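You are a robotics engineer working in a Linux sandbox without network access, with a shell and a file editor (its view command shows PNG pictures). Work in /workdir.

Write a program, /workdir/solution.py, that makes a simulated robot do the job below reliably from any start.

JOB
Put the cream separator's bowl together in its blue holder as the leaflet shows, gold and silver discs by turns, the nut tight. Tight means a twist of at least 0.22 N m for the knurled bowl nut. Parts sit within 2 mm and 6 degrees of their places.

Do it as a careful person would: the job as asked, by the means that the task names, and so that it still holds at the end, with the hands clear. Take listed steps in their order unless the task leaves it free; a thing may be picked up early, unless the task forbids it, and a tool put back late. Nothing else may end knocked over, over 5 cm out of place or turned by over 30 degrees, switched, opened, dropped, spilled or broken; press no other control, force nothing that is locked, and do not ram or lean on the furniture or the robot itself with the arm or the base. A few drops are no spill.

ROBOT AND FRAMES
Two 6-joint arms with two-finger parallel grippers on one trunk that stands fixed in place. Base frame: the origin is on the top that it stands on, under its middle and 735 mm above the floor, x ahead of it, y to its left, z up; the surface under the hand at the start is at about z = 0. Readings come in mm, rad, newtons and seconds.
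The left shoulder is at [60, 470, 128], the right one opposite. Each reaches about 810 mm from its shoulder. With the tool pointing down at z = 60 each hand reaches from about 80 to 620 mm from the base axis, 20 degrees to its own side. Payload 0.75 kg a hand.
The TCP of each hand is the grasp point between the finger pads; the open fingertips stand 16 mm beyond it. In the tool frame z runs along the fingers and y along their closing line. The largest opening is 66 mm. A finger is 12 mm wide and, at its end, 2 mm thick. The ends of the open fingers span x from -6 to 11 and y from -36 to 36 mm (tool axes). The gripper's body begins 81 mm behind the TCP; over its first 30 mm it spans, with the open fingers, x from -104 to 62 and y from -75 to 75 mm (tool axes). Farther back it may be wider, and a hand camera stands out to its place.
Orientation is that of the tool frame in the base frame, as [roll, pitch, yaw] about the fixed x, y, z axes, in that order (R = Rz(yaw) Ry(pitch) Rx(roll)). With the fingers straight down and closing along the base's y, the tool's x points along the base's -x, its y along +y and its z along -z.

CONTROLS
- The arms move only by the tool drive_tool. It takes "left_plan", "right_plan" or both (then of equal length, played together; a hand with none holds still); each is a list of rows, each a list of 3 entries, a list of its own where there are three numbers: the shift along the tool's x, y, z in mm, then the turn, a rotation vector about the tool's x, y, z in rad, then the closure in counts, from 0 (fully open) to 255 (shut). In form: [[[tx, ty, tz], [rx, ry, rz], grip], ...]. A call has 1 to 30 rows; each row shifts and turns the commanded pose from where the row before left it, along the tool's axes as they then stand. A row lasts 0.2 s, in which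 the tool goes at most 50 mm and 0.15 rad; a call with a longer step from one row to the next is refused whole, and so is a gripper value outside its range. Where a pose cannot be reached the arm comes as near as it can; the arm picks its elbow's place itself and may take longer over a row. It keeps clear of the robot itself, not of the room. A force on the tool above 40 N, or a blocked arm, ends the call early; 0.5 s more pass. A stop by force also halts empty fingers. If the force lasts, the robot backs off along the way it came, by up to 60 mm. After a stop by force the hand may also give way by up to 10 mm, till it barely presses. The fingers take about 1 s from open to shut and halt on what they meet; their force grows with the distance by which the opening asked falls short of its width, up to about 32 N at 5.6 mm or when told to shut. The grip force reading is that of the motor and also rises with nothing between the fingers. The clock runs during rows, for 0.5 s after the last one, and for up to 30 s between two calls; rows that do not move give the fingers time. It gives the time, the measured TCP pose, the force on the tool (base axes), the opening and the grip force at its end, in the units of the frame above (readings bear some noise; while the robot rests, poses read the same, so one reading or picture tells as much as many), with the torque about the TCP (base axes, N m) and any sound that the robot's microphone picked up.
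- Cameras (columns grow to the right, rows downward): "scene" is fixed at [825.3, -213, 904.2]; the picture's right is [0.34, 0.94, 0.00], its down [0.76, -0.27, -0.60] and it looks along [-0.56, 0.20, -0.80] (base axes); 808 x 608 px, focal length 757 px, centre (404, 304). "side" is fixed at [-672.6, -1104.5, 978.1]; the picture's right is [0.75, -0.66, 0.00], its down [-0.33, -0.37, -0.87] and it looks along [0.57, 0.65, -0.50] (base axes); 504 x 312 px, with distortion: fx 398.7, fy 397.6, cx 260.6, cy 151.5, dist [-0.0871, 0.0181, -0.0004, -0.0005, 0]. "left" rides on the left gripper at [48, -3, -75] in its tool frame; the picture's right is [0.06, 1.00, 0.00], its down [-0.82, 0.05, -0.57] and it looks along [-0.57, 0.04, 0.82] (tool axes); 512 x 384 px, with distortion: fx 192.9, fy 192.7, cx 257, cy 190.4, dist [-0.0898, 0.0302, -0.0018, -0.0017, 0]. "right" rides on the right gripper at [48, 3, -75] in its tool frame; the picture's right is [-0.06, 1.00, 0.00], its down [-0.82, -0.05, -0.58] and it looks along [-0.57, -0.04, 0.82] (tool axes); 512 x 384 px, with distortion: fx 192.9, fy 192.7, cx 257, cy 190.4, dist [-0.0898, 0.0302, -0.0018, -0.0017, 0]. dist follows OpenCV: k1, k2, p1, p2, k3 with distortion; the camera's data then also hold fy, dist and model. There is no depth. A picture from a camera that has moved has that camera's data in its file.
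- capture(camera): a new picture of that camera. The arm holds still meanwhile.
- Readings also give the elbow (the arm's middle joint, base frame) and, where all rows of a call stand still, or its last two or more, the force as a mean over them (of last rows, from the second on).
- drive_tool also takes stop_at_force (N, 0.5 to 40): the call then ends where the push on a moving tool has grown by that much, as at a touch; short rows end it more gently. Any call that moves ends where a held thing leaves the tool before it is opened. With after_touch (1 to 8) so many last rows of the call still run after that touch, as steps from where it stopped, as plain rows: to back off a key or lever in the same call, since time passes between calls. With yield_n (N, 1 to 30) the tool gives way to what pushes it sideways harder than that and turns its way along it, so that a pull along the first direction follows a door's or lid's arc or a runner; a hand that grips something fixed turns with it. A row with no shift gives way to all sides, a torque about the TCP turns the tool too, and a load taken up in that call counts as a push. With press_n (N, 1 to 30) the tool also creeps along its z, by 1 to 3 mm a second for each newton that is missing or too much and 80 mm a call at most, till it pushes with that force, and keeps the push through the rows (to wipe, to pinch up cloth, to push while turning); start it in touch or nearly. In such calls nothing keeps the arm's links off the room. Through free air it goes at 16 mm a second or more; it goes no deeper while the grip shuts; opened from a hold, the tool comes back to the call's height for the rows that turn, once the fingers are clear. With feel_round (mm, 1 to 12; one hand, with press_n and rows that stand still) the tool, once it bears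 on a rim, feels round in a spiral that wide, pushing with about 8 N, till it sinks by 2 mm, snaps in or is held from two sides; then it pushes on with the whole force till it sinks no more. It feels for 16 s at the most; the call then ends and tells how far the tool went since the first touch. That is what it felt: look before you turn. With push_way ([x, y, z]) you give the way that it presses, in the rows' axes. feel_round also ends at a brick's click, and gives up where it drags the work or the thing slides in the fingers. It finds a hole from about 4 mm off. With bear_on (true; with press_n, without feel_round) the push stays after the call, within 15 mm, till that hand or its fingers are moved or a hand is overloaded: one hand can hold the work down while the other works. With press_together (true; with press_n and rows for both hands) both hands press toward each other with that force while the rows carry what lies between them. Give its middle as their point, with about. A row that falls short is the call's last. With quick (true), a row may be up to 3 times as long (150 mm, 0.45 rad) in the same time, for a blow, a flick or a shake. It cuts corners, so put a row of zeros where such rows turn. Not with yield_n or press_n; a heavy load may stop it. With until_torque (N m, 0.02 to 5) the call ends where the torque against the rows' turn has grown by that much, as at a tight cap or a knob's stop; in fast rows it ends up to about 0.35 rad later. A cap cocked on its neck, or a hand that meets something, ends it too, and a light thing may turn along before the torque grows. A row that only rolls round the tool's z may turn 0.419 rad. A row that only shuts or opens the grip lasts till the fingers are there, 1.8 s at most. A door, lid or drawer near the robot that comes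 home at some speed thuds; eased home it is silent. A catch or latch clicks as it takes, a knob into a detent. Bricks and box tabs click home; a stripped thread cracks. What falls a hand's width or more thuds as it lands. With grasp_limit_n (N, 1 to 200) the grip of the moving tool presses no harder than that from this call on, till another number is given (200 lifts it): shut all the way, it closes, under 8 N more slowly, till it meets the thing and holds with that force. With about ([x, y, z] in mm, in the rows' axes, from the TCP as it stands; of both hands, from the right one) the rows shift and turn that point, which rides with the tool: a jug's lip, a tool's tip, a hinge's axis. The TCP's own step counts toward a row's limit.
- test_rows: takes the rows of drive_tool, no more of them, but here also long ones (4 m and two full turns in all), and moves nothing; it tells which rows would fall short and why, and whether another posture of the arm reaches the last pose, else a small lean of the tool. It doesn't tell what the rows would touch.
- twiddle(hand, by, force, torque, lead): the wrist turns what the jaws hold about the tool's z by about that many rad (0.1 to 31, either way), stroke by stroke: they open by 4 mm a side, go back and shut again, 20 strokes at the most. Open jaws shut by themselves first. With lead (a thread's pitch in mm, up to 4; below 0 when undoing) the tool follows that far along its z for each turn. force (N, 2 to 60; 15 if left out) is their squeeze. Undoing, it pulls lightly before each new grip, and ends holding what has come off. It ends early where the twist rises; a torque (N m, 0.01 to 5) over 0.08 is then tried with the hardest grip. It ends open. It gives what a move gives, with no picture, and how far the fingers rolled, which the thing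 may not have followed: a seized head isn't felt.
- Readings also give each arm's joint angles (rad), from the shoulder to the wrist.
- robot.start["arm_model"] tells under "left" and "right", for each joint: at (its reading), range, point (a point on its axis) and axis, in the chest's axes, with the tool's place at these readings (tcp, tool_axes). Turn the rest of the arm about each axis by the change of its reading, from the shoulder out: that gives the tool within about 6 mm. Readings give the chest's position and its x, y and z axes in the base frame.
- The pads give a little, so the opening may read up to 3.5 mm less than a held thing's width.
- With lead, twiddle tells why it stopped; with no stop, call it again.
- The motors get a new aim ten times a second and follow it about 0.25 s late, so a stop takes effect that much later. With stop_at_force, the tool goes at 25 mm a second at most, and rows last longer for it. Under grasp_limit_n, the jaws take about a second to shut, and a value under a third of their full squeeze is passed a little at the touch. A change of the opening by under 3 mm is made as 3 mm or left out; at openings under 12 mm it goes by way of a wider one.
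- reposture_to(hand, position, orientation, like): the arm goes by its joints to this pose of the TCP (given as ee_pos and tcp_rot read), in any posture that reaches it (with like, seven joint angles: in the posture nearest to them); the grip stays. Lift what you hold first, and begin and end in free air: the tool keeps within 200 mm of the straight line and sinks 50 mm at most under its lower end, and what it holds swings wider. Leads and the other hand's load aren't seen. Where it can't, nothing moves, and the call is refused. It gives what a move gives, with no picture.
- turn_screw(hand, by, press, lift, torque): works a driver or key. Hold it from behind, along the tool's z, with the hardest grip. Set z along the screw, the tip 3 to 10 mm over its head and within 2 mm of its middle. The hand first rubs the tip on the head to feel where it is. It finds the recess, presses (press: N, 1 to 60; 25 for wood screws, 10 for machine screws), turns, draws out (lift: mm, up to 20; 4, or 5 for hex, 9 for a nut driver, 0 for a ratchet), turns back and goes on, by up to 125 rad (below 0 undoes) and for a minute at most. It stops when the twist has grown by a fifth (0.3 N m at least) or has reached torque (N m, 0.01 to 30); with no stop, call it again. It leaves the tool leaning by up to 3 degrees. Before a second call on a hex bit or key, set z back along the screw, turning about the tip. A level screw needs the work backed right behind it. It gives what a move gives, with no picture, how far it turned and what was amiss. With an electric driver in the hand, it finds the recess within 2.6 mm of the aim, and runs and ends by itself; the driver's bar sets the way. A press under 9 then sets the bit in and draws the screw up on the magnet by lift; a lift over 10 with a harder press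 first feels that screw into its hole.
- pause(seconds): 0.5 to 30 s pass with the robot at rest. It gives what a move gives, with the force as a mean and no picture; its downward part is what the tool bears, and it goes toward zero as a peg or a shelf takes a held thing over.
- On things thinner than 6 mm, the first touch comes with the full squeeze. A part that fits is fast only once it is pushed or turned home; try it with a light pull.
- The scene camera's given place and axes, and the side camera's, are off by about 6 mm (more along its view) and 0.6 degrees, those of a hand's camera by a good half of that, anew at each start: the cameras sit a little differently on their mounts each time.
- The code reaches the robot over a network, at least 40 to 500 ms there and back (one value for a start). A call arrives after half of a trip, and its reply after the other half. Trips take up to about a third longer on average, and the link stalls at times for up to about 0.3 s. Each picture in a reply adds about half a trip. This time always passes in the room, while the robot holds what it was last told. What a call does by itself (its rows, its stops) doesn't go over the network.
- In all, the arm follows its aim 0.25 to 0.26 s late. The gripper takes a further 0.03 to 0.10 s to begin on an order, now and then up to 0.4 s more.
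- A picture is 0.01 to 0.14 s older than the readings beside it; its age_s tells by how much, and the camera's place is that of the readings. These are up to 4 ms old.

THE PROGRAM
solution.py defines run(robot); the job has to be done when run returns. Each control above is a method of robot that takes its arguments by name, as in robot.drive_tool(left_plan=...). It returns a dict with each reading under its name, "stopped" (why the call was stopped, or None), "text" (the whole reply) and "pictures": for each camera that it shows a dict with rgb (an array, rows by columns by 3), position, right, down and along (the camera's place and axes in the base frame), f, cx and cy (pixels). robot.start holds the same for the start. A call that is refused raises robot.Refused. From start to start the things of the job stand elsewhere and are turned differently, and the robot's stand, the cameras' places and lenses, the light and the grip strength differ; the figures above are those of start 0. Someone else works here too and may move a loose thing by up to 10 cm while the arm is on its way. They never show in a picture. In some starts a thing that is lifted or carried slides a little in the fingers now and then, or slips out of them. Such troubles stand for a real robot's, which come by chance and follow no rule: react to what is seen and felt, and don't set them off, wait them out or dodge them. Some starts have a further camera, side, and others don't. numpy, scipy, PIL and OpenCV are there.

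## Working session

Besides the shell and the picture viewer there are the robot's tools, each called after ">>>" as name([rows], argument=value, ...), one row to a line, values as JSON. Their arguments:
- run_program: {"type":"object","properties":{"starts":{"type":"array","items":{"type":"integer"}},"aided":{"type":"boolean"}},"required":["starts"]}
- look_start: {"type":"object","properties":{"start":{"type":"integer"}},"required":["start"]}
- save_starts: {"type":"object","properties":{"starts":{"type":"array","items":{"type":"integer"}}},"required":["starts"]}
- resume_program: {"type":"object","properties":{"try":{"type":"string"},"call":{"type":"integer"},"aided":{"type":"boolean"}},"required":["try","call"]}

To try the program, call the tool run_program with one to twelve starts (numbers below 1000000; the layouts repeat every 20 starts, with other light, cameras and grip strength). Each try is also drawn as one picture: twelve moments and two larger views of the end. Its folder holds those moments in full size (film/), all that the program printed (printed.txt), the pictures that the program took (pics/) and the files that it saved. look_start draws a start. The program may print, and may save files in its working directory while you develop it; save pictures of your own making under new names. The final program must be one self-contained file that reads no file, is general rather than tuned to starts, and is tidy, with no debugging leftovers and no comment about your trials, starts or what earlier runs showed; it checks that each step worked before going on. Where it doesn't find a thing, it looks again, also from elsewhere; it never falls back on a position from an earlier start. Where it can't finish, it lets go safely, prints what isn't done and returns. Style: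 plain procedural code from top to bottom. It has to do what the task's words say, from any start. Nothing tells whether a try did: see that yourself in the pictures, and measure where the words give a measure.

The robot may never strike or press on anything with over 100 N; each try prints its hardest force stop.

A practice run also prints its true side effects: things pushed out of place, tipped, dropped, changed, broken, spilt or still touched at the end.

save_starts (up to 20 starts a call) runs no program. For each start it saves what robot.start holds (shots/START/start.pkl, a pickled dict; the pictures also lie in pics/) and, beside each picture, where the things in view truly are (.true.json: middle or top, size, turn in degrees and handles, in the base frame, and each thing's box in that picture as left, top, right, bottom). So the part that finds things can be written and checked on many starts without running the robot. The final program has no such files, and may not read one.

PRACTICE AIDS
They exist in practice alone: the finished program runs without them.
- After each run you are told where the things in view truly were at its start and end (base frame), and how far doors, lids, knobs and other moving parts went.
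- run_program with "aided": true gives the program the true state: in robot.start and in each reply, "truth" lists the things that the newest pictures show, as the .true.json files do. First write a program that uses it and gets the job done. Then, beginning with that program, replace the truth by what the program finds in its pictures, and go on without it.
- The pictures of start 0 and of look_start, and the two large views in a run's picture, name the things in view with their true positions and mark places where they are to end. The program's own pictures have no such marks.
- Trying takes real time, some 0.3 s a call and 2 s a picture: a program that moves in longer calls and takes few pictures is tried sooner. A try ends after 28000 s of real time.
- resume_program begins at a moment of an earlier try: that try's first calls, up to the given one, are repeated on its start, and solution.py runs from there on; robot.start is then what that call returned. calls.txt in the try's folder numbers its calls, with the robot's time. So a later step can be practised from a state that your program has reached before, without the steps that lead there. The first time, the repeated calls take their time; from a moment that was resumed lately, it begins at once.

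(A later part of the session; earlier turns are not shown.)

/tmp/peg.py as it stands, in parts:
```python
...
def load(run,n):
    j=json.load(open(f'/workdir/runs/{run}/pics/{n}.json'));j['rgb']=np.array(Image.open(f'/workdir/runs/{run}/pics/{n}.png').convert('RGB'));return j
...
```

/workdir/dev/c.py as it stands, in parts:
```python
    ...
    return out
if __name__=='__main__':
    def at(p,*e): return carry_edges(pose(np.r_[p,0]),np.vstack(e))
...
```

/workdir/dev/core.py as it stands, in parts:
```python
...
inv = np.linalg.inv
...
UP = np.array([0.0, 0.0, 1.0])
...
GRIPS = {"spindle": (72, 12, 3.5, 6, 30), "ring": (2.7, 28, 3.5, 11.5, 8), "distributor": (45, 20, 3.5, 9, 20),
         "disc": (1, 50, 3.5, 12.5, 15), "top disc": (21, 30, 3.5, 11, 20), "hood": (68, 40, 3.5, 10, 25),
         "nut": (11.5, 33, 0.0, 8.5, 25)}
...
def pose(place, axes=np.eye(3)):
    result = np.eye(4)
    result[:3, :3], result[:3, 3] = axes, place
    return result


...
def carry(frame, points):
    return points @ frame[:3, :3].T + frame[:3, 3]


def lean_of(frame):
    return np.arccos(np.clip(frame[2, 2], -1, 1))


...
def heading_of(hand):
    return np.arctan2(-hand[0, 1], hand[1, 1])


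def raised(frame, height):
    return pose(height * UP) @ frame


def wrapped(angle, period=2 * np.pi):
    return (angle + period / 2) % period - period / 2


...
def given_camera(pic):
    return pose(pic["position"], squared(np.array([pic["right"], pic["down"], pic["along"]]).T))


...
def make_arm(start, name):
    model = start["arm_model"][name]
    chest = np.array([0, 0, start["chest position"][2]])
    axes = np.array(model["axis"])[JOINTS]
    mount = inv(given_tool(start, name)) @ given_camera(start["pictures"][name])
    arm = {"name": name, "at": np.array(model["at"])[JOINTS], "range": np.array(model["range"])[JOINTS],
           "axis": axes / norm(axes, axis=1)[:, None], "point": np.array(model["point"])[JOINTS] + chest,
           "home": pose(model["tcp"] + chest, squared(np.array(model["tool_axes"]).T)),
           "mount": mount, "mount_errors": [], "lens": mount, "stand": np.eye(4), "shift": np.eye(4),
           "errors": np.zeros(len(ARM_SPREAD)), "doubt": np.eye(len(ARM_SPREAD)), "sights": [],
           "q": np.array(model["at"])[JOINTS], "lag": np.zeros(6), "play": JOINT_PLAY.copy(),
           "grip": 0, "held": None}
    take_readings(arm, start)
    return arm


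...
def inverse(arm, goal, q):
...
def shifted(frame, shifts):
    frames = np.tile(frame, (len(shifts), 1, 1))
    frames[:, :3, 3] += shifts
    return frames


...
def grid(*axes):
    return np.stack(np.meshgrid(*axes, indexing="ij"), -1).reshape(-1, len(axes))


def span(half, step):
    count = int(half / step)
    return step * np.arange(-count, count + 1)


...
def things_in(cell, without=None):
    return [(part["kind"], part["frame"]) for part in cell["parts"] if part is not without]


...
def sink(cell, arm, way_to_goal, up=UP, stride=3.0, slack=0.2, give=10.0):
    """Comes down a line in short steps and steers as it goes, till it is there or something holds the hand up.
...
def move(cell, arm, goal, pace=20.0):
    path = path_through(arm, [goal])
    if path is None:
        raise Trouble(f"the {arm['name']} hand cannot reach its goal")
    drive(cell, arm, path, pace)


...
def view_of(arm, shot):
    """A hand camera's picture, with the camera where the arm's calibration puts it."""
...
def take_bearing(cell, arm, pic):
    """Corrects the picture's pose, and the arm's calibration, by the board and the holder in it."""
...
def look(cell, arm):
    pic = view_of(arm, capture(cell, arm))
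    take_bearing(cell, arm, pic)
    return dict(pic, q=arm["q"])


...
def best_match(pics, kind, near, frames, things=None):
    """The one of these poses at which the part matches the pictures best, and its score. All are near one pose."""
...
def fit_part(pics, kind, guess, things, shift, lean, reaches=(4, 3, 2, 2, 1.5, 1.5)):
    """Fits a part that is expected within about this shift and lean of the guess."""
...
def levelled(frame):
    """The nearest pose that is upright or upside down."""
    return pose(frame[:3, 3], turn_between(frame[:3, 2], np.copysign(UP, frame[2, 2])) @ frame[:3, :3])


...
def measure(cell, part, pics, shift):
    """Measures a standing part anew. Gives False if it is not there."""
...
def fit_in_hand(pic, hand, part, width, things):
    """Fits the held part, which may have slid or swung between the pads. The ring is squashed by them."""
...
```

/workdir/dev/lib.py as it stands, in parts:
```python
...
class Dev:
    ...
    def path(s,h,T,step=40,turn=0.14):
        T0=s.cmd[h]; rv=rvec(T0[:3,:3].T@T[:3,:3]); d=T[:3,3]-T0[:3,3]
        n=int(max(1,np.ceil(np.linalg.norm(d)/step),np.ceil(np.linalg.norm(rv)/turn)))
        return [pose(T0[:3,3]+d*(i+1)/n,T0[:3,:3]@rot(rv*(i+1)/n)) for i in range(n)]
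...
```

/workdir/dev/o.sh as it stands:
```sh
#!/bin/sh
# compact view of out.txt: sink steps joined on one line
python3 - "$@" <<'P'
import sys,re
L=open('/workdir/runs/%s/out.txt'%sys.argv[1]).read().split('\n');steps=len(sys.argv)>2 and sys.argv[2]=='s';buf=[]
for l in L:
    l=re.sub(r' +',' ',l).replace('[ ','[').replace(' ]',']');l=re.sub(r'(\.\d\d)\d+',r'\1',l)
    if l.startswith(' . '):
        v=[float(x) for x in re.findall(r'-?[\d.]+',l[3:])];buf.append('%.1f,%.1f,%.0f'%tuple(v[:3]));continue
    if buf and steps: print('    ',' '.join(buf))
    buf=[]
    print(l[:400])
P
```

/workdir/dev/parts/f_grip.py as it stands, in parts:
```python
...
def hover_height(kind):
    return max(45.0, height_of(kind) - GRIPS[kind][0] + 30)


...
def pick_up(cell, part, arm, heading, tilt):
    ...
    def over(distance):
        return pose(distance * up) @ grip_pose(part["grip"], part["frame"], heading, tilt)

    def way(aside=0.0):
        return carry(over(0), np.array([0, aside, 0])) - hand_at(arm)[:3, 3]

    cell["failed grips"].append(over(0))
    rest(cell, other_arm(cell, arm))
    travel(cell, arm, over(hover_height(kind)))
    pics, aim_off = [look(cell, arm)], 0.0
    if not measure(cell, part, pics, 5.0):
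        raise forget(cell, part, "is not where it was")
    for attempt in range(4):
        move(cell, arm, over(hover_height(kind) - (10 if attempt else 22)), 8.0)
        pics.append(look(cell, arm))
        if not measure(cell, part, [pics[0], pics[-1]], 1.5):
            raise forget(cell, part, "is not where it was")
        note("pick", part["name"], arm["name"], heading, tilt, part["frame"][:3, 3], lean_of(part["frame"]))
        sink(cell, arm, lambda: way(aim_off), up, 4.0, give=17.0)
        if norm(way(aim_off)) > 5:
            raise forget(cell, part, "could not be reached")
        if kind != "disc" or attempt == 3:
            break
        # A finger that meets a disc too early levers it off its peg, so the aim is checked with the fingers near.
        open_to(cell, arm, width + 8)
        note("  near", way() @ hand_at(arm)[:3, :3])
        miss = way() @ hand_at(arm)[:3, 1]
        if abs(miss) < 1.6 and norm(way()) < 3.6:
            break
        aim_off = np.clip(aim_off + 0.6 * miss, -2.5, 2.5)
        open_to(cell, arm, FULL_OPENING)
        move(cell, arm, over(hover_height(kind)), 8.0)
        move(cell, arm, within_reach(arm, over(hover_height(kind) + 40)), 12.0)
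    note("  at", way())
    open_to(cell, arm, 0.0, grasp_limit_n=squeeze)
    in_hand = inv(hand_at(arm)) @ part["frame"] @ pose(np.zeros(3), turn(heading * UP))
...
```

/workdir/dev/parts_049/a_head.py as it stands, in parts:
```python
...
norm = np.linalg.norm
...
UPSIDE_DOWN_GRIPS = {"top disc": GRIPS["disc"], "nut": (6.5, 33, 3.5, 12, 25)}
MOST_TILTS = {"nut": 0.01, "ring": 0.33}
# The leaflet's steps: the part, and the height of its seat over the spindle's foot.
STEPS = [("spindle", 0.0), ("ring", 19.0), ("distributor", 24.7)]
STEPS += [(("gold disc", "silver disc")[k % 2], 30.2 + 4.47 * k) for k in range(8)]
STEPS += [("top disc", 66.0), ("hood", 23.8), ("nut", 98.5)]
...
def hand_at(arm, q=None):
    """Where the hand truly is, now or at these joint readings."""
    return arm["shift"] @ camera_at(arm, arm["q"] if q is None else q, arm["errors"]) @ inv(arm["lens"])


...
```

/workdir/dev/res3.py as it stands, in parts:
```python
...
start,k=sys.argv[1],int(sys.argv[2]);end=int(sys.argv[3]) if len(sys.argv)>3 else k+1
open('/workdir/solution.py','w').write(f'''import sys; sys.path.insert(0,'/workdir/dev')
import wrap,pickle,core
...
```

```bash
cd /workdir; cat > /tmp/nut199.py <<'P'
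import sys,json,pickle; sys.path.insert(0,'/workdir/dev')
from PIL import Image
from core import *
np.set_printoptions(precision=3,suppress=True,linewidth=200)
cell,n=pickle.load(open('/workdir/runs/053_start199/cell13.pkl','rb'))
arm=cell['arms'][0];nut=[p for p in cell['parts'] if p['name']=='nut'][0]
def pic_at(n,width=66.):
    d=json.load(open(f'/workdir/runs/052_start199/pics/{n}_left.json'));d['rgb']=np.array(Image.open(f'/workdir/runs/052_start199/pics/{n}_left.png').convert('RGB'))
    tool=given_camera(d)@inv(arm['mount']);arm['read']=tool;arm['width']=width
    h=np.arctan2(tool[1,3]-arm['point'][1,1],tool[0,3]-arm['point'][1,0]);s=arm['axis'][0,2]
    arm['q']=inverse(arm,tool,np.array([s*h,.3,1.2,0,1.5,-s*wrapped(heading_of(tool)-h)]))
    e=list(arm['mount_errors']);p=view_of(arm,d);arm['mount_errors']=e;ok=take_bearing(cell,arm,p);return p,ok
if __name__=='__main__':
  for a,b,c in ((735,737,748),(763,765,774),(790,792,803),(818,820,832),(847,849,858)):
    p,ok=pic_at(a);q,ok2=pic_at(b)
    nut['frame']=pose([-115,-65,9.]);things=things_in(cell,nut)
    nut['frame'],_=best_match([p],'nut',nut['frame'],shifted(nut['frame'],grid(span(25,1.2),span(25,1.2),[0.])))
    for pics,shift in (([p],5.),([p,q],1.5)):
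        g=nut['frame'];r=(8,6,4,3,2,1.5,1.5) if shift>2 else (3,2,1.5,1.5)
        lo=fit_part(pics,'nut',g,things,shift,.08,r);lv=fit_part(pics,'nut',levelled(g),things,shift,.001,r)
        measure(cell,nut,pics,shift)
        print(a,ok,ok2,'loose %.2f lean %.2f level %.2f'%(lo[1],lean_of(lo[0]),lv[1]),'->',nut['frame'][:3,3],'%.3f'%lean_of(nut['frame']))
    h,_=pic_at(c,32.3);hand=h['pose']@inv(arm['lens']);print('   hand tilt',round(np.arccos(-hand[2,2]),3),hand[:3,2])
    nut['grip']=GRIPS['nut'];nut['in hand']=inv(hand)@raised(nut['frame'],25.);nut['in hand'][1,3]=0
    f,s=fit_in_hand(h,hand,nut,32.3,things);ih=inv(hand)@f;print('   in hand',ih[:3,2],carry(ih,11*UP),round(s,2))
P
python3 /tmp/nut199.py
```

```text
735 True True loose 0.76 lean 0.03 level 0.74 -> [-116.536  -66.265   10.181] 0.000
735 True True loose 0.76 lean 0.02 level 0.71 -> [-116.536  -66.287    9.96 ] 0.000
   hand tilt 0.021 [ 0.007 -0.02  -1.   ]
   in hand [-0.018  0.019 -1.   ] [-3.502  0.151  9.05 ] 0.91
763 True True loose 0.79 lean 0.05 level 0.78 -> [-117.929  -63.769   10.49 ] 0.000
763 True True loose 0.79 lean 0.04 level 0.75 -> [-117.924  -63.868    9.981] 0.000
   hand tilt 0.023 [-0.006  0.022 -1.   ]
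   in hand [ 0.041  0.018 -0.999] [-3.356  0.125  9.061] 0.92
790 True True loose 0.79 lean 0.14 level 0.74 -> [-115.411  -65.788    8.276] 0.137
790 True True loose 0.75 lean 0.04 level 0.76 -> [-115.845  -63.407    9.69 ] 0.000
   hand tilt 0.141 [ 0.012 -0.14  -0.99 ]
   in hand [-0.142 -0.01  -0.99 ] [-1.862  0.013  8.437] 0.88
818 True True loose 0.79 lean 0.15 level 0.72 -> [-115.193  -67.676    7.931] 0.155
818 True True loose 0.70 lean 0.04 level 0.74 -> [-115.746  -64.866    9.833] 0.000
   hand tilt 0.152 [ 0.019 -0.15  -0.989]
   in hand [-0.14   0.006 -0.99 ] [-4.724 -0.183  9.872] 0.91
847 True True loose 0.73 lean 0.09 level 0.70 -> [-116.641  -66.297    9.725] 0.065
847 True True loose 0.75 lean 0.04 level 0.74 -> [-116.333  -65.235   10.038] 0.000
   hand tilt 0.023 [-0.008  0.022 -1.   ]
   in hand [ 0.015  0.002 -1.   ] [-1.655  0.199  9.452] 0.85
```

```bash
cd /workdir/dev && cp -r parts parts_052 && python3 - <<'P'
def edit(f,pairs):
    s=open(f).read()
    for a,b in pairs:
        assert s.count(a)==1,a
        s=s.replace(a,b)
    open(f,'w').write(s)
edit('parts/a_head.py',[('''MOST_TILTS = {"nut": 0.01, "ring": 0.33}
''','''MOST_TILTS = {"nut": 0.01, "ring": 0.33}
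# The tool axis along which a grip has to be true, or a disc is levered off its peg and the nut turns off centre.
FINE_AIMS = {"disc": (0, 1, 0), "nut": (1, 0, 0)}
''')])
edit('parts/f_grip.py',[
('''    def way(aside=0.0):
        return carry(over(0), np.array([0, aside, 0])) - hand_at(arm)[:3, 3]
''','''    def way(aside=np.zeros(3)):
        return carry(over(0), aside) - hand_at(arm)[:3, 3]
'''),
('pics, aim_off = [look(cell, arm)], 0.0','pics, aim_off = [look(cell, arm)], np.zeros(3)'),
('''        sink(cell, arm, lambda: way(aim_off), up, 4.0, give=17.0)
''','''        if lean_of(inv(over(0)) @ hand_at(arm)) > 0.07:
            move(cell, arm, over(hover_height(kind) - 10), 8.0)
        sink(cell, arm, lambda: way(aim_off), up, 4.0, give=17.0)
'''),
('if kind != "disc" or attempt == 3:','if kind not in FINE_AIMS or attempt == 3:'),
('# A finger that meets a disc too early levers it off its peg, so the aim is checked with the fingers near.','# The fingers shake the hand aside as they close, so the aim is checked with them near the part.'),
('''        miss = way() @ hand_at(arm)[:3, 1]
        if abs(miss) < 1.6''','''        miss = way() @ hand_at(arm)[:3, :3] * FINE_AIMS[kind]
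        if norm(miss) < 1.6'''),
])
P
cd /workdir; sh dev/build.sh; sed -n '/^def pick_up/,/^def hand_for/p' dev/parts/f_grip.py; python3 dev/res.py 053_start199 13
```

```text
def pick_up(cell, part, arm, heading, tilt):
    kind, up = part["kind"], way_out(part["frame"])
    height, width, _, _, squeeze = part["grip"] = grip_of(kind, part["frame"])

    def over(distance):
        return pose(distance * up) @ grip_pose(part["grip"], part["frame"], heading, tilt)

    def way(aside=np.zeros(3)):
        return carry(over(0), aside) - hand_at(arm)[:3, 3]

    cell["failed grips"].append(over(0))
    rest(cell, other_arm(cell, arm))
    travel(cell, arm, over(hover_height(kind)))
    pics, aim_off = [look(cell, arm)], np.zeros(3)
    if not measure(cell, part, pics, 5.0):
        raise forget(cell, part, "is not where it was")
    for attempt in range(4):
        move(cell, arm, over(hover_height(kind) - (10 if attempt else 22)), 8.0)
        pics.append(look(cell, arm))
        if not measure(cell, part, [pics[0], pics[-1]], 1.5):
            raise forget(cell, part, "is not where it was")
        note("pick", part["name"], arm["name"], heading, tilt, part["frame"][:3, 3], lean_of(part["frame"]))
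        if lean_of(inv(over(0)) @ hand_at(arm)) > 0.07:
            move(cell, arm, over(hover_height(kind) - 10), 8.0)
        sink(cell, arm, lambda: way(aim_off), up, 4.0, give=17.0)
        if norm(way(aim_off)) > 5:
            raise forget(cell, part, "could not be reached")
        if kind not in FINE_AIMS or attempt == 3:
            break
        # The fingers shake the hand aside as they close, so the aim is checked with them near the part.
        open_to(cell, arm, width + 8)
        note("  near", way() @ hand_at(arm)[:3, :3])
        miss = way() @ hand_at(arm)[:3, :3] * FINE_AIMS[kind]
        if norm(miss) < 1.6 and norm(way()) < 3.6:
            break
        aim_off = np.clip(aim_off + 0.6 * miss, -2.5, 2.5)
        open_to(cell, arm, FULL_OPENING)
        move(cell, arm, over(hover_height(kind)), 8.0)
        move(cell, arm, within_reach(arm, over(hover_height(kind) + 40)), 12.0)
    note("  at", way())
    open_to(cell, arm, 0.0, grasp_limit_n=squeeze)
    in_hand = inv(hand_at(arm)) @ part["frame"] @ pose(np.zeros(3), turn(heading * UP))
    part["in hand"] = pose([0, -carry(in_hand, height * UP)[1], 0]) @ in_hand
    arm["held"] = part
    move(cell, arm, pose(25 * up) @ hand_at(arm), 5.0)
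    check_hold(cell, arm)
    cell["failed grips"].pop()


def hand_for(part, frame, heading, pitch=1e-6):
053_start199 605
```

>>> resume_program(try="053_start199", call=605)

```text
start 199: the program ran to its end; ended at 1150 s after 144 calls; force stops 0; side effects: none; picture: runs/054_start199/film.png
truly, at the start (base frame, mm): bowl spindle middle [369.0, -68.0, 64.0], turned 51.0 degrees; sealing ring middle [415.0, -210.0, 22.0], turned -90.0 degrees; milk distributor middle [519.0, -224.0, 30.0], turned 12.0 degrees; pipped disc middle [340.0, 320.0, 32.0], turned -90.0 degrees; plain disc middle [250.0, 235.0, 32.0], turned -90.0 degrees; pipped disc middle [250.0, 405.0, 32.0], turned -90.0 degrees; plain disc middle [340.0, 235.0, 32.0], turned -90.0 degrees; pipped disc middle [430.0, 320.0, 32.0], turned -90.0 degrees; plain disc middle [340.0, 405.0, 32.0], turned -90.0 degrees; pipped disc middle [430.0, 235.0, 32.0], turned -90.0 degrees; plain disc middle [250.0, 320.0, 32.0], turned -90.0 degrees; necked top disc middle [430.0, 405.0, 39.0], turned -90.0 degrees; bowl hood middle [297.0, -339.0, 46.0], turned 58.0 degrees; knurled bowl nut middle [260.0, -137.0, 18.0], turned -108.0 degrees; separator bowl holder middle [335.0, 65.0, 24.0], turned -90.0 degrees; separator parts board middle [345.0, 65.0, 20.0], turned -90.0 degrees
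truly, at the end (base frame, mm): bowl spindle middle [335.0, 65.0, 83.0], turned 88.0 degrees; sealing ring middle [335.0, 65.0, 49.0], turned -121.0 degrees; milk distributor middle [335.0, 65.0, 83.0], turned 14.0 degrees; pipped disc middle [336.0, 66.0, 73.0], turned -130.0 degrees; plain disc middle [336.0, 66.0, 77.0], turned -100.0 degrees; pipped disc middle [336.0, 66.0, 91.0], turned -133.0 degrees; plain disc middle [336.0, 66.0, 68.0], turned -113.0 degrees; pipped disc middle [336.0, 66.0, 82.0], turned -124.0 degrees; plain disc middle [336.0, 66.0, 95.0], turned -134.0 degrees; pipped disc middle [336.0, 65.0, 64.0], turned -140.0 degrees; plain disc middle [336.0, 66.0, 86.0], turned -113.0 degrees; necked top disc middle [335.0, 66.0, 107.0], turned -140.0 degrees; bowl hood middle [336.0, 65.0, 89.0], turned 94.0 degrees; knurled bowl nut middle [335.0, 65.0, 135.0], turned 147.0 degrees; separator bowl holder middle [335.0, 65.0, 24.0], turned -90.0 degrees; separator parts board middle [345.0, 65.0, 20.0], turned -90.0 degrees
None calls 145 cpu 6
```

```bash
cd /workdir; sh dev/o.sh 054_start199 | grep -v shake; python3 dev/final.py; cp solution.py dev/solution_055.py; diff dev/solution_052.py solution.py
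```

```text
===== 13 nut # 0
pick nut right 0.98 0.0 [-75.29 -201.97 8.76] 0.0
 near [-1.8 0.16 -0.07]
pick nut right 0.98 0.0 [-75.23 -201.96 8.73] 0.0
 near [-1.02 -0.53 0.23]
 at [1. 0.56 -0.24]
put [-114.77 -67.06 28.99] 1.72 0.03 0.0
pick nut left -2.55 0.0 [-115.52 -65.53 9.79] 0.0
 near [-1.56 -0.29 -2.01]
 at [0.87 -1.38 1.98]
hold nut 0.73 [-0.03 -0.08 0.09 -0. 0. -0.] 32.3
 down 118 [1.15 0.49 -0.18] 0.00
 down 110 [0.27 0.25 -0.27] 0.00
 down 103.5 [-0.02 1.05 -3.71] 0.02
sits True nut [-0.01 -0.41 -0.67] 0.0 0.83
===== 14 tighten # 79
nut [0.23 0.11 7.73] [-0.06 -0.62 1.14] 0.01
nut [-0.03 -0.29 6.64] [0.01 -3.08 -0.14] 0.01
nut [-0.02 0.05 6.16] [0.12 0.54 -0.54] 0.01
nut [0.16 -0.09 5.02] [-1.05 -1.19 -1.38] 0.00
nut [0.11 -0.34 3.72] [0.1 -1.32 -1.56] 0.00
nut [0.19 -0.12 2.09] [0.86 -0.23 -1.76] 0.00
nut [0.08 -0.32 0.87] [2.1 0.23 -1.92] 0.00
#126 STOPPED stopped in row 29 (left hand): the torque grew by the amount asked; the commanded pose is now the measured one
nut [0.17 0.02 -0.58] [1.15 0.07 -2.33] 0.00
twists 0.09 [0. 0.07 0.27 0.3 0.38 0.39] 32.8
sits True nut [0.38 0.05 -1.28] 0.0 0.88
TIGHT 0.38

unused ['run'] twice set()
locate_fingers undefined set() idle {'frame', 'eye'} shadows set()
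find_camera undefined set() idle {'frame', 'eye'} shadows set()
1911 lines; long: []
53a54,55
> # The tool axis along which a grip has to be true, or a disc is levered off its peg and the nut turns off centre.
> FINE_AIMS = {"disc": (0, 1, 0), "nut": (1, 0, 0)}
1412,1413c1414,1415
<     def way(aside=0.0):
<         return carry(over(0), np.array([0, aside, 0])) - hand_at(arm)[:3, 3]
---
>     def way(aside=np.zeros(3)):
>         return carry(over(0), aside) - hand_at(arm)[:3, 3]
1418c1420
<     pics, aim_off = [look(cell, arm)], 0.0
---
>     pics, aim_off = [look(cell, arm)], np.zeros(3)
1425a1428,1429
>         if lean_of(inv(over(0)) @ hand_at(arm)) > 0.07:
>             move(cell, arm, over(hover_height(kind) - 10), 8.0)
1429c1433
<         if kind != "disc" or attempt == 3:
---
>         if kind not in FINE_AIMS or attempt == 3:
1431c1435
<         # A finger that meets a disc too early levers it off its peg, so the aim is checked with the fingers near.
---
>         # The fingers shake the hand aside as they close, so the aim is checked with them near the part.
1433,1434c1437,1438
<         miss = way() @ hand_at(arm)[:3, 1]
<         if abs(miss) < 1.6 and norm(way()) < 3.6:
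---
>         miss = way() @ hand_at(arm)[:3, :3] * FINE_AIMS[kind]
>         if norm(miss) < 1.6 and norm(way()) < 3.6:
```

>>> run_program(starts=[200,201,202,203,204,205,206,207,208,209])

```text
start 200: the program ran to its end; ended at 1319 s after 786 calls; force stops 0; side effects: none; picture: runs/055_start200/film.png
truly, at the start (base frame, mm): bowl spindle middle [464.0, -147.0, 64.0], turned 66.0 degrees; sealing ring middle [415.0, -260.0, 22.0], turned -90.0 degrees; milk distributor middle [353.0, -391.0, 39.0], turned -34.0 degrees; pipped disc middle [340.0, 270.0, 32.0], turned -90.0 degrees; plain disc middle [250.0, 185.0, 32.0], turned -90.0 degrees; pipped disc middle [250.0, 355.0, 32.0], turned -90.0 degrees; plain disc middle [340.0, 185.0, 32.0], turned -90.0 degrees; pipped disc middle [430.0, 270.0, 32.0], turned -90.0 degrees; plain disc middle [340.0, 355.0, 32.0], turned -90.0 degrees; pipped disc middle [430.0, 185.0, 32.0], turned -90.0 degrees; plain disc middle [250.0, 270.0, 32.0], turned -90.0 degrees; necked top disc middle [430.0, 355.0, 39.0], turned -90.0 degrees; bowl hood middle [261.0, -390.0, 46.0], turned 38.0 degrees; knurled bowl nut middle [285.0, -295.0, 18.0], turned -90.0 degrees; separator bowl holder middle [335.0, 15.0, 24.0], turned -90.0 degrees; separator parts board middle [345.0, 15.0, 20.0], turned -90.0 degrees
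truly, at the end (base frame, mm): bowl spindle middle [335.0, 15.0, 83.0], turned 87.0 degrees; sealing ring middle [335.0, 15.0, 49.0], turned -124.0 degrees; milk distributor middle [336.0, 15.0, 83.0], turned 9.0 degrees; pipped disc middle [336.0, 15.0, 73.0], turned -119.0 degrees; plain disc middle [336.0, 14.0, 77.0], turned -95.0 degrees; pipped disc middle [336.0, 15.0, 91.0], turned -114.0 degrees; plain disc middle [336.0, 14.0, 68.0], turned -118.0 degrees; pipped disc middle [336.0, 14.0, 82.0], turned -116.0 degrees; plain disc middle [336.0, 15.0, 95.0], turned -129.0 degrees; pipped disc middle [336.0, 14.0, 64.0], turned -121.0 degrees; plain disc middle [336.0, 15.0, 86.0], turned -106.0 degrees; necked top disc middle [336.0, 15.0, 107.0], turned -138.0 degrees; bowl hood middle [336.0, 15.0, 89.0], turned 72.0 degrees; knurled bowl nut middle [335.0, 15.0, 135.0], turned -53.0 degrees; separator parts board middle [345.0, 15.0, 20.0], turned -90.0 degrees; separator bowl holder middle [335.0, 15.0, 24.0], turned -90.0 degrees
The bowl is together, and its nut has taken 0.36 N m.

start 201: the program ran to its end; ended at 1191 s after 764 calls; force stops 0; side effects: none; picture: runs/055_start201/film.png
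truly, at the start (base frame, mm): bowl spindle middle [457.0, 82.0, 64.0], turned 57.0 degrees; sealing ring middle [415.0, -210.0, 22.0], turned -90.0 degrees; milk distributor middle [367.0, -374.0, 39.0], turned -142.0 degrees; pipped disc middle [340.0, 320.0, 32.0], turned -90.0 degrees; plain disc middle [250.0, 235.0, 32.0], turned -90.0 degrees; pipped disc middle [250.0, 405.0, 32.0], turned -90.0 degrees; plain disc middle [340.0, 235.0, 32.0], turned -90.0 degrees; pipped disc middle [430.0, 320.0, 32.0], turned -90.0 degrees; plain disc middle [340.0, 405.0, 32.0], turned -90.0 degrees; pipped disc middle [430.0, 235.0, 32.0], turned -90.0 degrees; plain disc middle [250.0, 320.0, 32.0], turned -90.0 degrees; necked top disc middle [430.0, 405.0, 39.0], turned -90.0 degrees; bowl hood middle [239.0, -124.0, 46.0], turned -179.0 degrees; knurled bowl nut middle [263.0, -201.0, 18.0], turned 132.0 degrees; separator bowl holder middle [335.0, 65.0, 24.0], turned -90.0 degrees; separator parts board middle [345.0, 65.0, 20.0], turned -90.0 degrees
truly, at the end (base frame, mm): bowl spindle middle [335.0, 65.0, 83.0], turned 88.0 degrees; sealing ring middle [335.0, 64.0, 49.0], turned -120.0 degrees; milk distributor middle [335.0, 65.0, 83.0], turned -71.0 degrees; pipped disc middle [336.0, 65.0, 73.0], turned -115.0 degrees; plain disc middle [336.0, 66.0, 77.0], turned -93.0 degrees; pipped disc middle [336.0, 66.0, 91.0], turned -127.0 degrees; plain disc middle [335.0, 65.0, 68.0], turned -103.0 degrees; pipped disc middle [336.0, 66.0, 82.0], turned -127.0 degrees; plain disc middle [336.0, 65.0, 95.0], turned -136.0 degrees; plain disc middle [336.0, 65.0, 86.0], turned -114.0 degrees; necked top disc middle [335.0, 66.0, 107.0], turned -136.0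 degrees; bowl hood middle [335.0, 65.0, 89.0], turned -156.0 degrees; knurled bowl nut middle [335.0, 65.0, 135.0], turned 66.0 degrees; separator parts board middle [345.0, 65.0, 20.0], turned -90.0 degrees; separator bowl holder middle [335.0, 65.0, 24.0], turned -90.0 degrees
The bowl is together, and its nut has taken 0.39 N m.

start 202: the program ran to its end; ended at 1369 s after 845 calls; force stops 0; side effects: none; picture: runs/055_start202/film.png
truly, at the start (base frame, mm): bowl spindle middle [360.0, -206.0, 64.0], turned 96.0 degrees; sealing ring middle [415.0, -360.0, 22.0], turned -90.0 degrees; milk distributor middle [481.0, -519.0, 39.0], turned 5.0 degrees; pipped disc middle [340.0, 170.0, 32.0], turned -90.0 degrees; plain disc middle [250.0, 85.0, 32.0], turned -90.0 degrees; pipped disc middle [250.0, 255.0, 32.0], turned -90.0 degrees; plain disc middle [340.0, 85.0, 32.0], turned -90.0 degrees; pipped disc middle [430.0, 170.0, 32.0], turned -90.0 degrees; plain disc middle [340.0, 255.0, 32.0], turned -90.0 degrees; pipped disc middle [430.0, 85.0, 32.0], turned -90.0 degrees; plain disc middle [250.0, 170.0, 32.0], turned -90.0 degrees; necked top disc middle [430.0, 255.0, 39.0], turned -90.0 degrees; bowl hood middle [234.0, -229.0, 46.0], turned -34.0 degrees; knurled bowl nut middle [269.0, -353.0, 18.0], turned 145.0 degrees; separator bowl holder middle [335.0, -85.0, 24.0], turned -90.0 degrees; separator parts board middle [345.0, -85.0, 20.0], turned -90.0 degrees
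truly, at the end (base frame, mm): bowl spindle middle [335.0, -85.0, 83.0], turned 88.0 degrees; sealing ring middle [334.0, -86.0, 49.0], turned -132.0 degrees; milk distributor middle [335.0, -86.0, 83.0], turned 68.0 degrees; pipped disc middle [336.0, -86.0, 73.0], turned -81.0 degrees; plain disc middle [336.0, -86.0, 77.0], turned -108.0 degrees; pipped disc middle [335.0, -86.0, 91.0], turned -80.0 degrees; plain disc middle [335.0, -86.0, 68.0], turned -111.0 degrees; pipped disc middle [335.0, -86.0, 82.0], turned -87.0 degrees; plain disc middle [335.0, -86.0, 95.0], turned -86.0 degrees; pipped disc middle [335.0, -86.0, 64.0], turned -112.0 degrees; plain disc middle [336.0, -86.0, 86.0], turned -112.0 degrees; necked top disc middle [335.0, -86.0, 107.0], turned -98.0 degrees; bowl hood middle [336.0, -86.0, 89.0], turned -43.0 degrees; knurled bowl nut middle [335.0, -85.0, 135.0], turned 5.0 degrees; separator bowl holder middle [335.0, -85.0, 24.0], turned -90.0 degrees; separator parts board middle [345.0, -85.0, 20.0], turned -90.0 degrees
The bowl is together, and its nut has taken 0.34 N m.

start 203: the program ran to its end; ended at 1458 s after 795 calls; force stops 0; side effects: none; picture: runs/055_start203/film.png
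truly, at the start (base frame, mm): bowl spindle middle [459.0, -94.0, 64.0], turned -40.0 degrees; sealing ring middle [415.0, -310.0, 22.0], turned -90.0 degrees; milk distributor middle [307.0, -433.0, 39.0], turned 68.0 degrees; pipped disc middle [340.0, 220.0, 32.0], turned -90.0 degrees; plain disc middle [250.0, 135.0, 32.0], turned -90.0 degrees; pipped disc middle [250.0, 305.0, 32.0], turned -90.0 degrees; plain disc middle [340.0, 135.0, 32.0], turned -90.0 degrees; pipped disc middle [430.0, 220.0, 32.0], turned -90.0 degrees; plain disc middle [340.0, 305.0, 32.0], turned -90.0 degrees; pipped disc middle [430.0, 135.0, 32.0], turned -90.0 degrees; plain disc middle [250.0, 220.0, 32.0], turned -90.0 degrees; necked top disc middle [430.0, 305.0, 39.0], turned -90.0 degrees; bowl hood middle [222.0, -207.0, 46.0], turned -67.0 degrees; knurled bowl nut middle [292.0, -302.0, 18.0], turned 45.0 degrees; separator bowl holder middle [335.0, -35.0, 24.0], turned -90.0 degrees; separator parts board middle [345.0, -35.0, 20.0], turned -90.0 degrees
truly, at the end (base frame, mm): bowl spindle middle [335.0, -36.0, 83.0], turned -3.0 degrees; sealing ring middle [336.0, -36.0, 49.0], turned -132.0 degrees; milk distributor middle [335.0, -35.0, 83.0], turned 108.0 degrees; pipped disc middle [335.0, -35.0, 73.0], turned -108.0 degrees; plain disc middle [336.0, -35.0, 77.0], turned -98.0 degrees; pipped disc middle [336.0, -35.0, 91.0], turned -108.0 degrees; plain disc middle [335.0, -34.0, 68.0], turned -112.0 degrees; pipped disc middle [336.0, -35.0, 82.0], turned -105.0 degrees; plain disc middle [335.0, -35.0, 95.0], turned -119.0 degrees; pipped disc middle [334.0, -34.0, 64.0], turned -105.0 degrees; plain disc middle [336.0, -35.0, 86.0], turned -99.0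 degrees; necked top disc middle [336.0, -35.0, 107.0], turned -133.0 degrees; bowl hood middle [335.0, -35.0, 89.0], turned -72.0 degrees; knurled bowl nut middle [335.0, -36.0, 135.0], turned -52.0 degrees; separator bowl holder middle [335.0, -36.0, 24.0], turned -90.0 degrees; separator parts board middle [345.0, -35.0, 20.0], turned -90.0 degrees
The bowl is together, and its nut has taken 0.36 N m.

start 204: the program ran to its end; ended at 1198 s after 777 calls; force stops 0; side effects: none; picture: runs/055_start204/film.png
truly, at the start (base frame, mm): bowl spindle middle [327.0, -188.0, 64.0], turned -75.0 degrees; sealing ring middle [415.0, -260.0, 22.0], turned -90.0 degrees; milk distributor middle [489.0, -384.0, 39.0], turned -140.0 degrees; pipped disc middle [340.0, 270.0, 32.0], turned -90.0 degrees; plain disc middle [250.0, 185.0, 32.0], turned -90.0 degrees; pipped disc middle [250.0, 355.0, 32.0], turned -90.0 degrees; plain disc middle [340.0, 185.0, 32.0], turned -90.0 degrees; pipped disc middle [430.0, 270.0, 32.0], turned -90.0 degrees; plain disc middle [340.0, 355.0, 32.0], turned -90.0 degrees; pipped disc middle [430.0, 185.0, 32.0], turned -90.0 degrees; plain disc middle [250.0, 270.0, 32.0], turned -90.0 degrees; necked top disc middle [430.0, 355.0, 39.0], turned -90.0 degrees; bowl hood middle [198.0, -115.0, 46.0], turned -165.0 degrees; knurled bowl nut middle [285.0, -295.0, 18.0], turned -90.0 degrees; separator bowl holder middle [335.0, 15.0, 24.0], turned -90.0 degrees; separator parts board middle [345.0, 15.0, 20.0], turned -90.0 degrees
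truly, at the end (base frame, mm): bowl spindle middle [335.0, 15.0, 83.0], turned -92.0 degrees; sealing ring middle [335.0, 15.0, 49.0], turned -124.0 degrees; milk distributor middle [335.0, 15.0, 83.0], turned -94.0 degrees; pipped disc middle [335.0, 14.0, 73.0], turned -115.0 degrees; plain disc middle [335.0, 15.0, 77.0], turned -96.0 degrees; pipped disc middle [335.0, 15.0, 91.0], turned -117.0 degrees; plain disc middle [335.0, 14.0, 68.0], turned -105.0 degrees; pipped disc middle [335.0, 15.0, 82.0], turned -106.0 degrees; plain disc middle [335.0, 15.0, 95.0], turned -127.0 degrees; plain disc middle [335.0, 15.0, 86.0], turned -106.0 degrees; necked top disc middle [335.0, 15.0, 107.0], turned -127.0 degrees; bowl hood middle [335.0, 14.0, 89.0], turned -176.0 degrees; knurled bowl nut middle [335.0, 15.0, 135.0], turned -58.0 degrees; separator parts board middle [345.0, 15.0, 20.0], turned -90.0 degrees; separator bowl holder middle [335.0, 15.0, 24.0], turned -90.0 degrees
The bowl is together, and its nut has taken 0.36 N m.

start 205: the program ran to its end; ended at 1132 s after 602 calls; force stops 0; side effects: none; picture: runs/055_start205/film.png
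truly, at the start (base frame, mm): bowl spindle middle [461.0, -156.0, 64.0], turned 102.0 degrees; sealing ring middle [415.0, -360.0, 22.0], turned -90.0 degrees; milk distributor middle [455.0, -437.0, 39.0], turned 125.0 degrees; pipped disc middle [340.0, 170.0, 32.0], turned -90.0 degrees; plain disc middle [250.0, 85.0, 32.0], turned -90.0 degrees; pipped disc middle [250.0, 255.0, 32.0], turned -90.0 degrees; plain disc middle [340.0, 85.0, 32.0], turned -90.0 degrees; pipped disc middle [430.0, 170.0, 32.0], turned -90.0 degrees; plain disc middle [340.0, 255.0, 32.0], turned -90.0 degrees; pipped disc middle [430.0, 85.0, 32.0], turned -90.0 degrees; plain disc middle [250.0, 170.0, 32.0], turned -90.0 degrees; necked top disc middle [430.0, 255.0, 39.0], turned -90.0 degrees; bowl hood middle [293.0, -238.0, 46.0], turned -56.0 degrees; knurled bowl nut middle [272.0, -420.0, 18.0], turned -143.0 degrees; separator bowl holder middle [335.0, -85.0, 24.0], turned -90.0 degrees; separator parts board middle [345.0, -85.0, 20.0], turned -90.0 degrees
truly, at the end (base frame, mm): bowl spindle middle [335.0, -85.0, 83.0], turned 180.0 degrees; sealing ring middle [334.0, -85.0, 50.0], turned -126.0 degrees; milk distributor middle [335.0, -84.0, 83.0], turned -177.0 degrees; pipped disc middle [335.0, -84.0, 73.0], turned -77.0 degrees; plain disc middle [335.0, -85.0, 77.0], turned -107.0 degrees; pipped disc middle [220.0, -48.0, 15.0], turned -172.0 degrees; plain disc middle [335.0, -84.0, 68.0], turned -100.0 degrees; pipped disc middle [335.0, -84.0, 82.0], turned -155.0 degrees; plain disc middle [340.0, 255.0, 32.0], turned -90.0 degrees; pipped disc middle [334.0, -83.0, 64.0], turned -107.0 degrees; plain disc middle [335.0, -83.0, 86.0], turned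 -50.0 degrees; necked top disc middle [430.0, 255.0, 39.0], turned -90.0 degrees; bowl hood middle [293.0, -238.0, 46.0], turned -56.0 degrees; knurled bowl nut middle [272.0, -420.0, 18.0], turned -143.0 degrees; separator bowl holder middle [335.0, -85.0, 24.0], turned -90.0 degrees; separator parts board middle [345.0, -85.0, 20.0], turned -90.0 degrees
Trying again: the spindle has slid in the fingers.
Trying again: the gold disc is not in the hand.
Trying again: the left hand has no way to its goal.
Trying again: the left hand has no way to its goal.
Trying again: the left hand has no way to its goal.
Trying again: the left hand has no way to its goal.
Trying again: the left hand has no way to its goal.
Trying again: the left hand has no way to its goal.
Stopped: the gold disc could not be set on. Not done: set the gold disc on, set the silver disc on, set the top disc on, set the hood on, set the nut on, tighten the nut.
The left hand is not clear: the left hand has no way to its goal.

start 206: the program ran to its end; ended at 1365 s after 793 calls; force stops 0; side effects: none; picture: runs/055_start206/film.png
truly, at the start (base frame, mm): bowl spindle middle [452.0, -60.0, 64.0], turned 40.0 degrees; sealing ring middle [415.0, -260.0, 22.0], turned -90.0 degrees; milk distributor middle [510.0, -370.0, 36.0], turned -65.0 degrees; pipped disc middle [340.0, 270.0, 32.0], turned -90.0 degrees; plain disc middle [250.0, 185.0, 32.0], turned -90.0 degrees; pipped disc middle [250.0, 355.0, 32.0], turned -90.0 degrees; plain disc middle [340.0, 185.0, 32.0], turned -90.0 degrees; pipped disc middle [430.0, 270.0, 32.0], turned -90.0 degrees; plain disc middle [340.0, 355.0, 32.0], turned -90.0 degrees; pipped disc middle [430.0, 185.0, 32.0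], turned -90.0 degrees; plain disc middle [250.0, 270.0, 32.0], turned -90.0 degrees; necked top disc middle [430.0, 355.0, 39.0], turned -90.0 degrees; bowl hood middle [276.0, -241.0, 46.0], turned 12.0 degrees; knurled bowl nut middle [302.0, -327.0, 18.0], turned -46.0 degrees; separator bowl holder middle [335.0, 15.0, 24.0], turned -90.0 degrees; separator parts board middle [345.0, 15.0, 20.0], turned -90.0 degrees
truly, at the end (base frame, mm): bowl spindle middle [335.0, 15.0, 83.0], turned 88.0 degrees; sealing ring middle [334.0, 15.0, 49.0], turned -125.0 degrees; milk distributor middle [335.0, 15.0, 83.0], turned -14.0 degrees; pipped disc middle [335.0, 15.0, 73.0], turned -120.0 degrees; plain disc middle [336.0, 15.0, 77.0], turned -99.0 degrees; pipped disc middle [335.0, 15.0, 91.0], turned -119.0 degrees; plain disc middle [335.0, 15.0, 68.0], turned -108.0 degrees; pipped disc middle [335.0, 15.0, 82.0], turned -118.0 degrees; plain disc middle [336.0, 15.0, 95.0], turned -139.0 degrees; pipped disc middle [335.0, 15.0, 64.0], turned -118.0 degrees; plain disc middle [335.0, 15.0, 86.0], turned -108.0 degrees; necked top disc middle [335.0, 15.0, 107.0], turned -138.0 degrees; bowl hood middle [336.0, 15.0, 89.0], turned 26.0 degrees; knurled bowl nut middle [335.0, 15.0, 135.0], turned -65.0 degrees; separator parts board middle [345.0, 15.0, 20.0], turned -90.0 degrees; separator bowl holder middle [335.0, 15.0, 24.0], turned -90.0 degrees
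The bowl is together, and its nut has taken 0.35 N m.

start 207: the program ran to its end; ended at 1445 s after 787 calls; force stops 0; side effects: none; picture: runs/055_start207/film.png
truly, at the start (base frame, mm): bowl spindle middle [415.0, -255.0, 64.0], turned -90.0 degrees; sealing ring middle [415.0, -360.0, 22.0], turned -90.0 degrees; milk distributor middle [317.0, -309.0, 39.0], turned 142.0 degrees; pipped disc middle [340.0, 170.0, 32.0], turned -90.0 degrees; plain disc middle [250.0, 85.0, 32.0], turned -90.0 degrees; pipped disc middle [250.0, 255.0, 32.0], turned -90.0 degrees; plain disc middle [340.0, 85.0, 32.0], turned -90.0 degrees; pipped disc middle [430.0, 170.0, 32.0], turned -90.0 degrees; plain disc middle [340.0, 255.0, 32.0], turned -90.0 degrees; pipped disc middle [430.0, 85.0, 32.0], turned -90.0 degrees; plain disc middle [250.0, 170.0, 32.0], turned -90.0 degrees; necked top disc middle [430.0, 255.0, 39.0], turned -90.0 degrees; bowl hood middle [175.0, -241.0, 43.0], turned -26.0 degrees; knurled bowl nut middle [289.0, -430.0, 18.0], turned -64.0 degrees; separator bowl holder middle [335.0, -85.0, 24.0], turned -90.0 degrees; separator parts board middle [345.0, -85.0, 20.0], turned -90.0 degrees
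truly, at the end (base frame, mm): bowl spindle middle [335.0, -85.0, 83.0], turned -92.0 degrees; sealing ring middle [335.0, -86.0, 49.0], turned -132.0 degrees; milk distributor middle [335.0, -85.0, 83.0], turned 158.0 degrees; pipped disc middle [336.0, -85.0, 73.0], turned -82.0 degrees; plain disc middle [335.0, -84.0, 77.0], turned -108.0 degrees; pipped disc middle [336.0, -85.0, 91.0], turned -144.0 degrees; plain disc middle [336.0, -84.0, 68.0], turned -110.0 degrees; pipped disc middle [335.0, -85.0, 82.0], turned -81.0 degrees; plain disc middle [336.0, -85.0, 95.0], turned -156.0 degrees; pipped disc middle [336.0, -85.0, 64.0], turned -113.0 degrees; plain disc middle [336.0, -85.0, 86.0], turned -73.0 degrees; necked top disc middle [336.0, -85.0, 107.0], turned -162.0 degrees; bowl hood middle [335.0, -85.0, 89.0], turned -43.0 degrees; knurled bowl nut middle [335.0, -85.0, 135.0], turned 170.0 degrees; separator bowl holder middle [335.0, -85.0, 24.0], turned -90.0 degrees; separator parts board middle [345.0, -85.0, 20.0], turned -90.0 degrees
Trying again: the nut has slid in the fingers.
The bowl is together, and its nut has taken 0.37 N m.

start 208: the program ran to its end; ended at 1286 s after 806 calls; force stops 0; side effects: none; picture: runs/055_start208/film.png
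truly, at the start (base frame, mm): bowl spindle middle [458.0, -167.0, 64.0], turned -158.0 degrees; sealing ring middle [415.0, -260.0, 22.0], turned -90.0 degrees; milk distributor middle [332.0, -368.0, 39.0], turned 51.0 degrees; pipped disc middle [340.0, 270.0, 32.0], turned -90.0 degrees; plain disc middle [250.0, 185.0, 32.0], turned -90.0 degrees; pipped disc middle [250.0, 355.0, 32.0], turned -90.0 degrees; plain disc middle [340.0, 185.0, 32.0], turned -90.0 degrees; pipped disc middle [430.0, 270.0, 32.0], turned -90.0 degrees; plain disc middle [340.0, 355.0, 32.0], turned -90.0 degrees; pipped disc middle [430.0, 185.0, 32.0], turned -90.0 degrees; plain disc middle [250.0, 270.0, 32.0], turned -90.0 degrees; necked top disc middle [430.0, 355.0, 39.0], turned -90.0 degrees; bowl hood middle [285.0, -220.0, 46.0], turned 18.0 degrees; knurled bowl nut middle [285.0, -295.0, 18.0], turned -90.0 degrees; separator bowl holder middle [335.0, 15.0, 24.0], turned -90.0 degrees; separator parts board middle [345.0, 15.0, 20.0], turned -90.0 degrees
truly, at the end (base frame, mm): bowl spindle middle [335.0, 15.0, 83.0], turned -92.0 degrees; sealing ring middle [335.0, 15.0, 49.0], turned -132.0 degrees; milk distributor middle [336.0, 15.0, 83.0], turned 87.0 degrees; pipped disc middle [336.0, 15.0, 73.0], turned -118.0 degrees; plain disc middle [336.0, 15.0, 77.0], turned -98.0 degrees; pipped disc middle [336.0, 15.0, 91.0], turned -119.0 degrees; plain disc middle [336.0, 15.0, 68.0], turned -106.0 degrees; pipped disc middle [336.0, 14.0, 82.0], turned -118.0 degrees; plain disc middle [336.0, 15.0, 95.0], turned -135.0 degrees; pipped disc middle [336.0, 15.0, 64.0], turned -117.0 degrees; plain disc middle [336.0, 15.0, 86.0], turned -107.0 degrees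; necked top disc middle [335.0, 15.0, 107.0], turned -134.0 degrees; bowl hood middle [335.0, 15.0, 89.0], turned 26.0 degrees; knurled bowl nut middle [335.0, 15.0, 135.0], turned -50.0 degrees; separator parts board middle [345.0, 15.0, 20.0], turned -90.0 degrees; separator bowl holder middle [335.0, 15.0, 24.0], turned -90.0 degrees
The bowl is together, and its nut has taken 0.33 N m.

start 209: the program ran to its end; ended at 1477 s after 745 calls; force stops 0; side effects: none; picture: runs/055_start209/film.png
truly, at the start (base frame, mm): bowl spindle middle [441.0, -112.0, 64.0], turned -79.0 degrees; sealing ring middle [415.0, -360.0, 22.0], turned -90.0 degrees; milk distributor middle [319.0, -394.0, 39.0], turned 75.0 degrees; pipped disc middle [340.0, 170.0, 32.0], turned -90.0 degrees; plain disc middle [250.0, 85.0, 32.0], turned -90.0 degrees; pipped disc middle [250.0, 255.0, 32.0], turned -90.0 degrees; plain disc middle [340.0, 85.0, 32.0], turned -90.0 degrees; pipped disc middle [430.0, 170.0, 32.0], turned -90.0 degrees; plain disc middle [340.0, 255.0, 32.0], turned -90.0 degrees; pipped disc middle [430.0, 85.0, 32.0], turned -90.0 degrees; plain disc middle [250.0, 170.0, 32.0], turned -90.0 degrees; necked top disc middle [430.0, 255.0, 39.0], turned -90.0 degrees; bowl hood middle [207.0, -210.0, 46.0], turned 31.0 degrees; knurled bowl nut middle [220.0, -295.0, 18.0], turned 74.0 degrees; separator bowl holder middle [335.0, -85.0, 24.0], turned -90.0 degrees; separator parts board middle [345.0, -85.0, 20.0], turned -90.0 degrees
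truly, at the end (base frame, mm): bowl spindle middle [335.0, -85.0, 83.0], turned -92.0 degrees; sealing ring middle [335.0, -85.0, 49.0], turned -129.0 degrees; milk distributor middle [335.0, -86.0, 83.0], turned 115.0 degrees; pipped disc middle [335.0, -85.0, 73.0], turned -83.0 degrees; plain disc middle [335.0, -86.0, 77.0], turned -108.0 degrees; pipped disc middle [335.0, -86.0, 91.0], turned -80.0 degrees; plain disc middle [335.0, -86.0, 68.0], turned -112.0 degrees; pipped disc middle [335.0, -86.0, 82.0], turned -156.0 degrees; plain disc middle [335.0, -86.0, 95.0], turned -154.0 degrees; pipped disc middle [335.0, -86.0, 64.0], turned -115.0 degrees; plain disc middle [335.0, -86.0, 86.0], turned -107.0 degrees; necked top disc middle [335.0, -86.0, 107.0], turned -94.0 degrees; bowl hood middle [335.0, -86.0, 89.0], turned 28.0 degrees; knurled bowl nut middle [335.0, -85.0, 135.0], turned -36.0 degrees; separator bowl holder middle [335.0, -85.0, 24.0], turned -90.0 degrees; separator parts board middle [345.0, -85.0, 20.0], turned -90.0 degrees
The bowl is together, and its nut has taken 0.34 N m.
```

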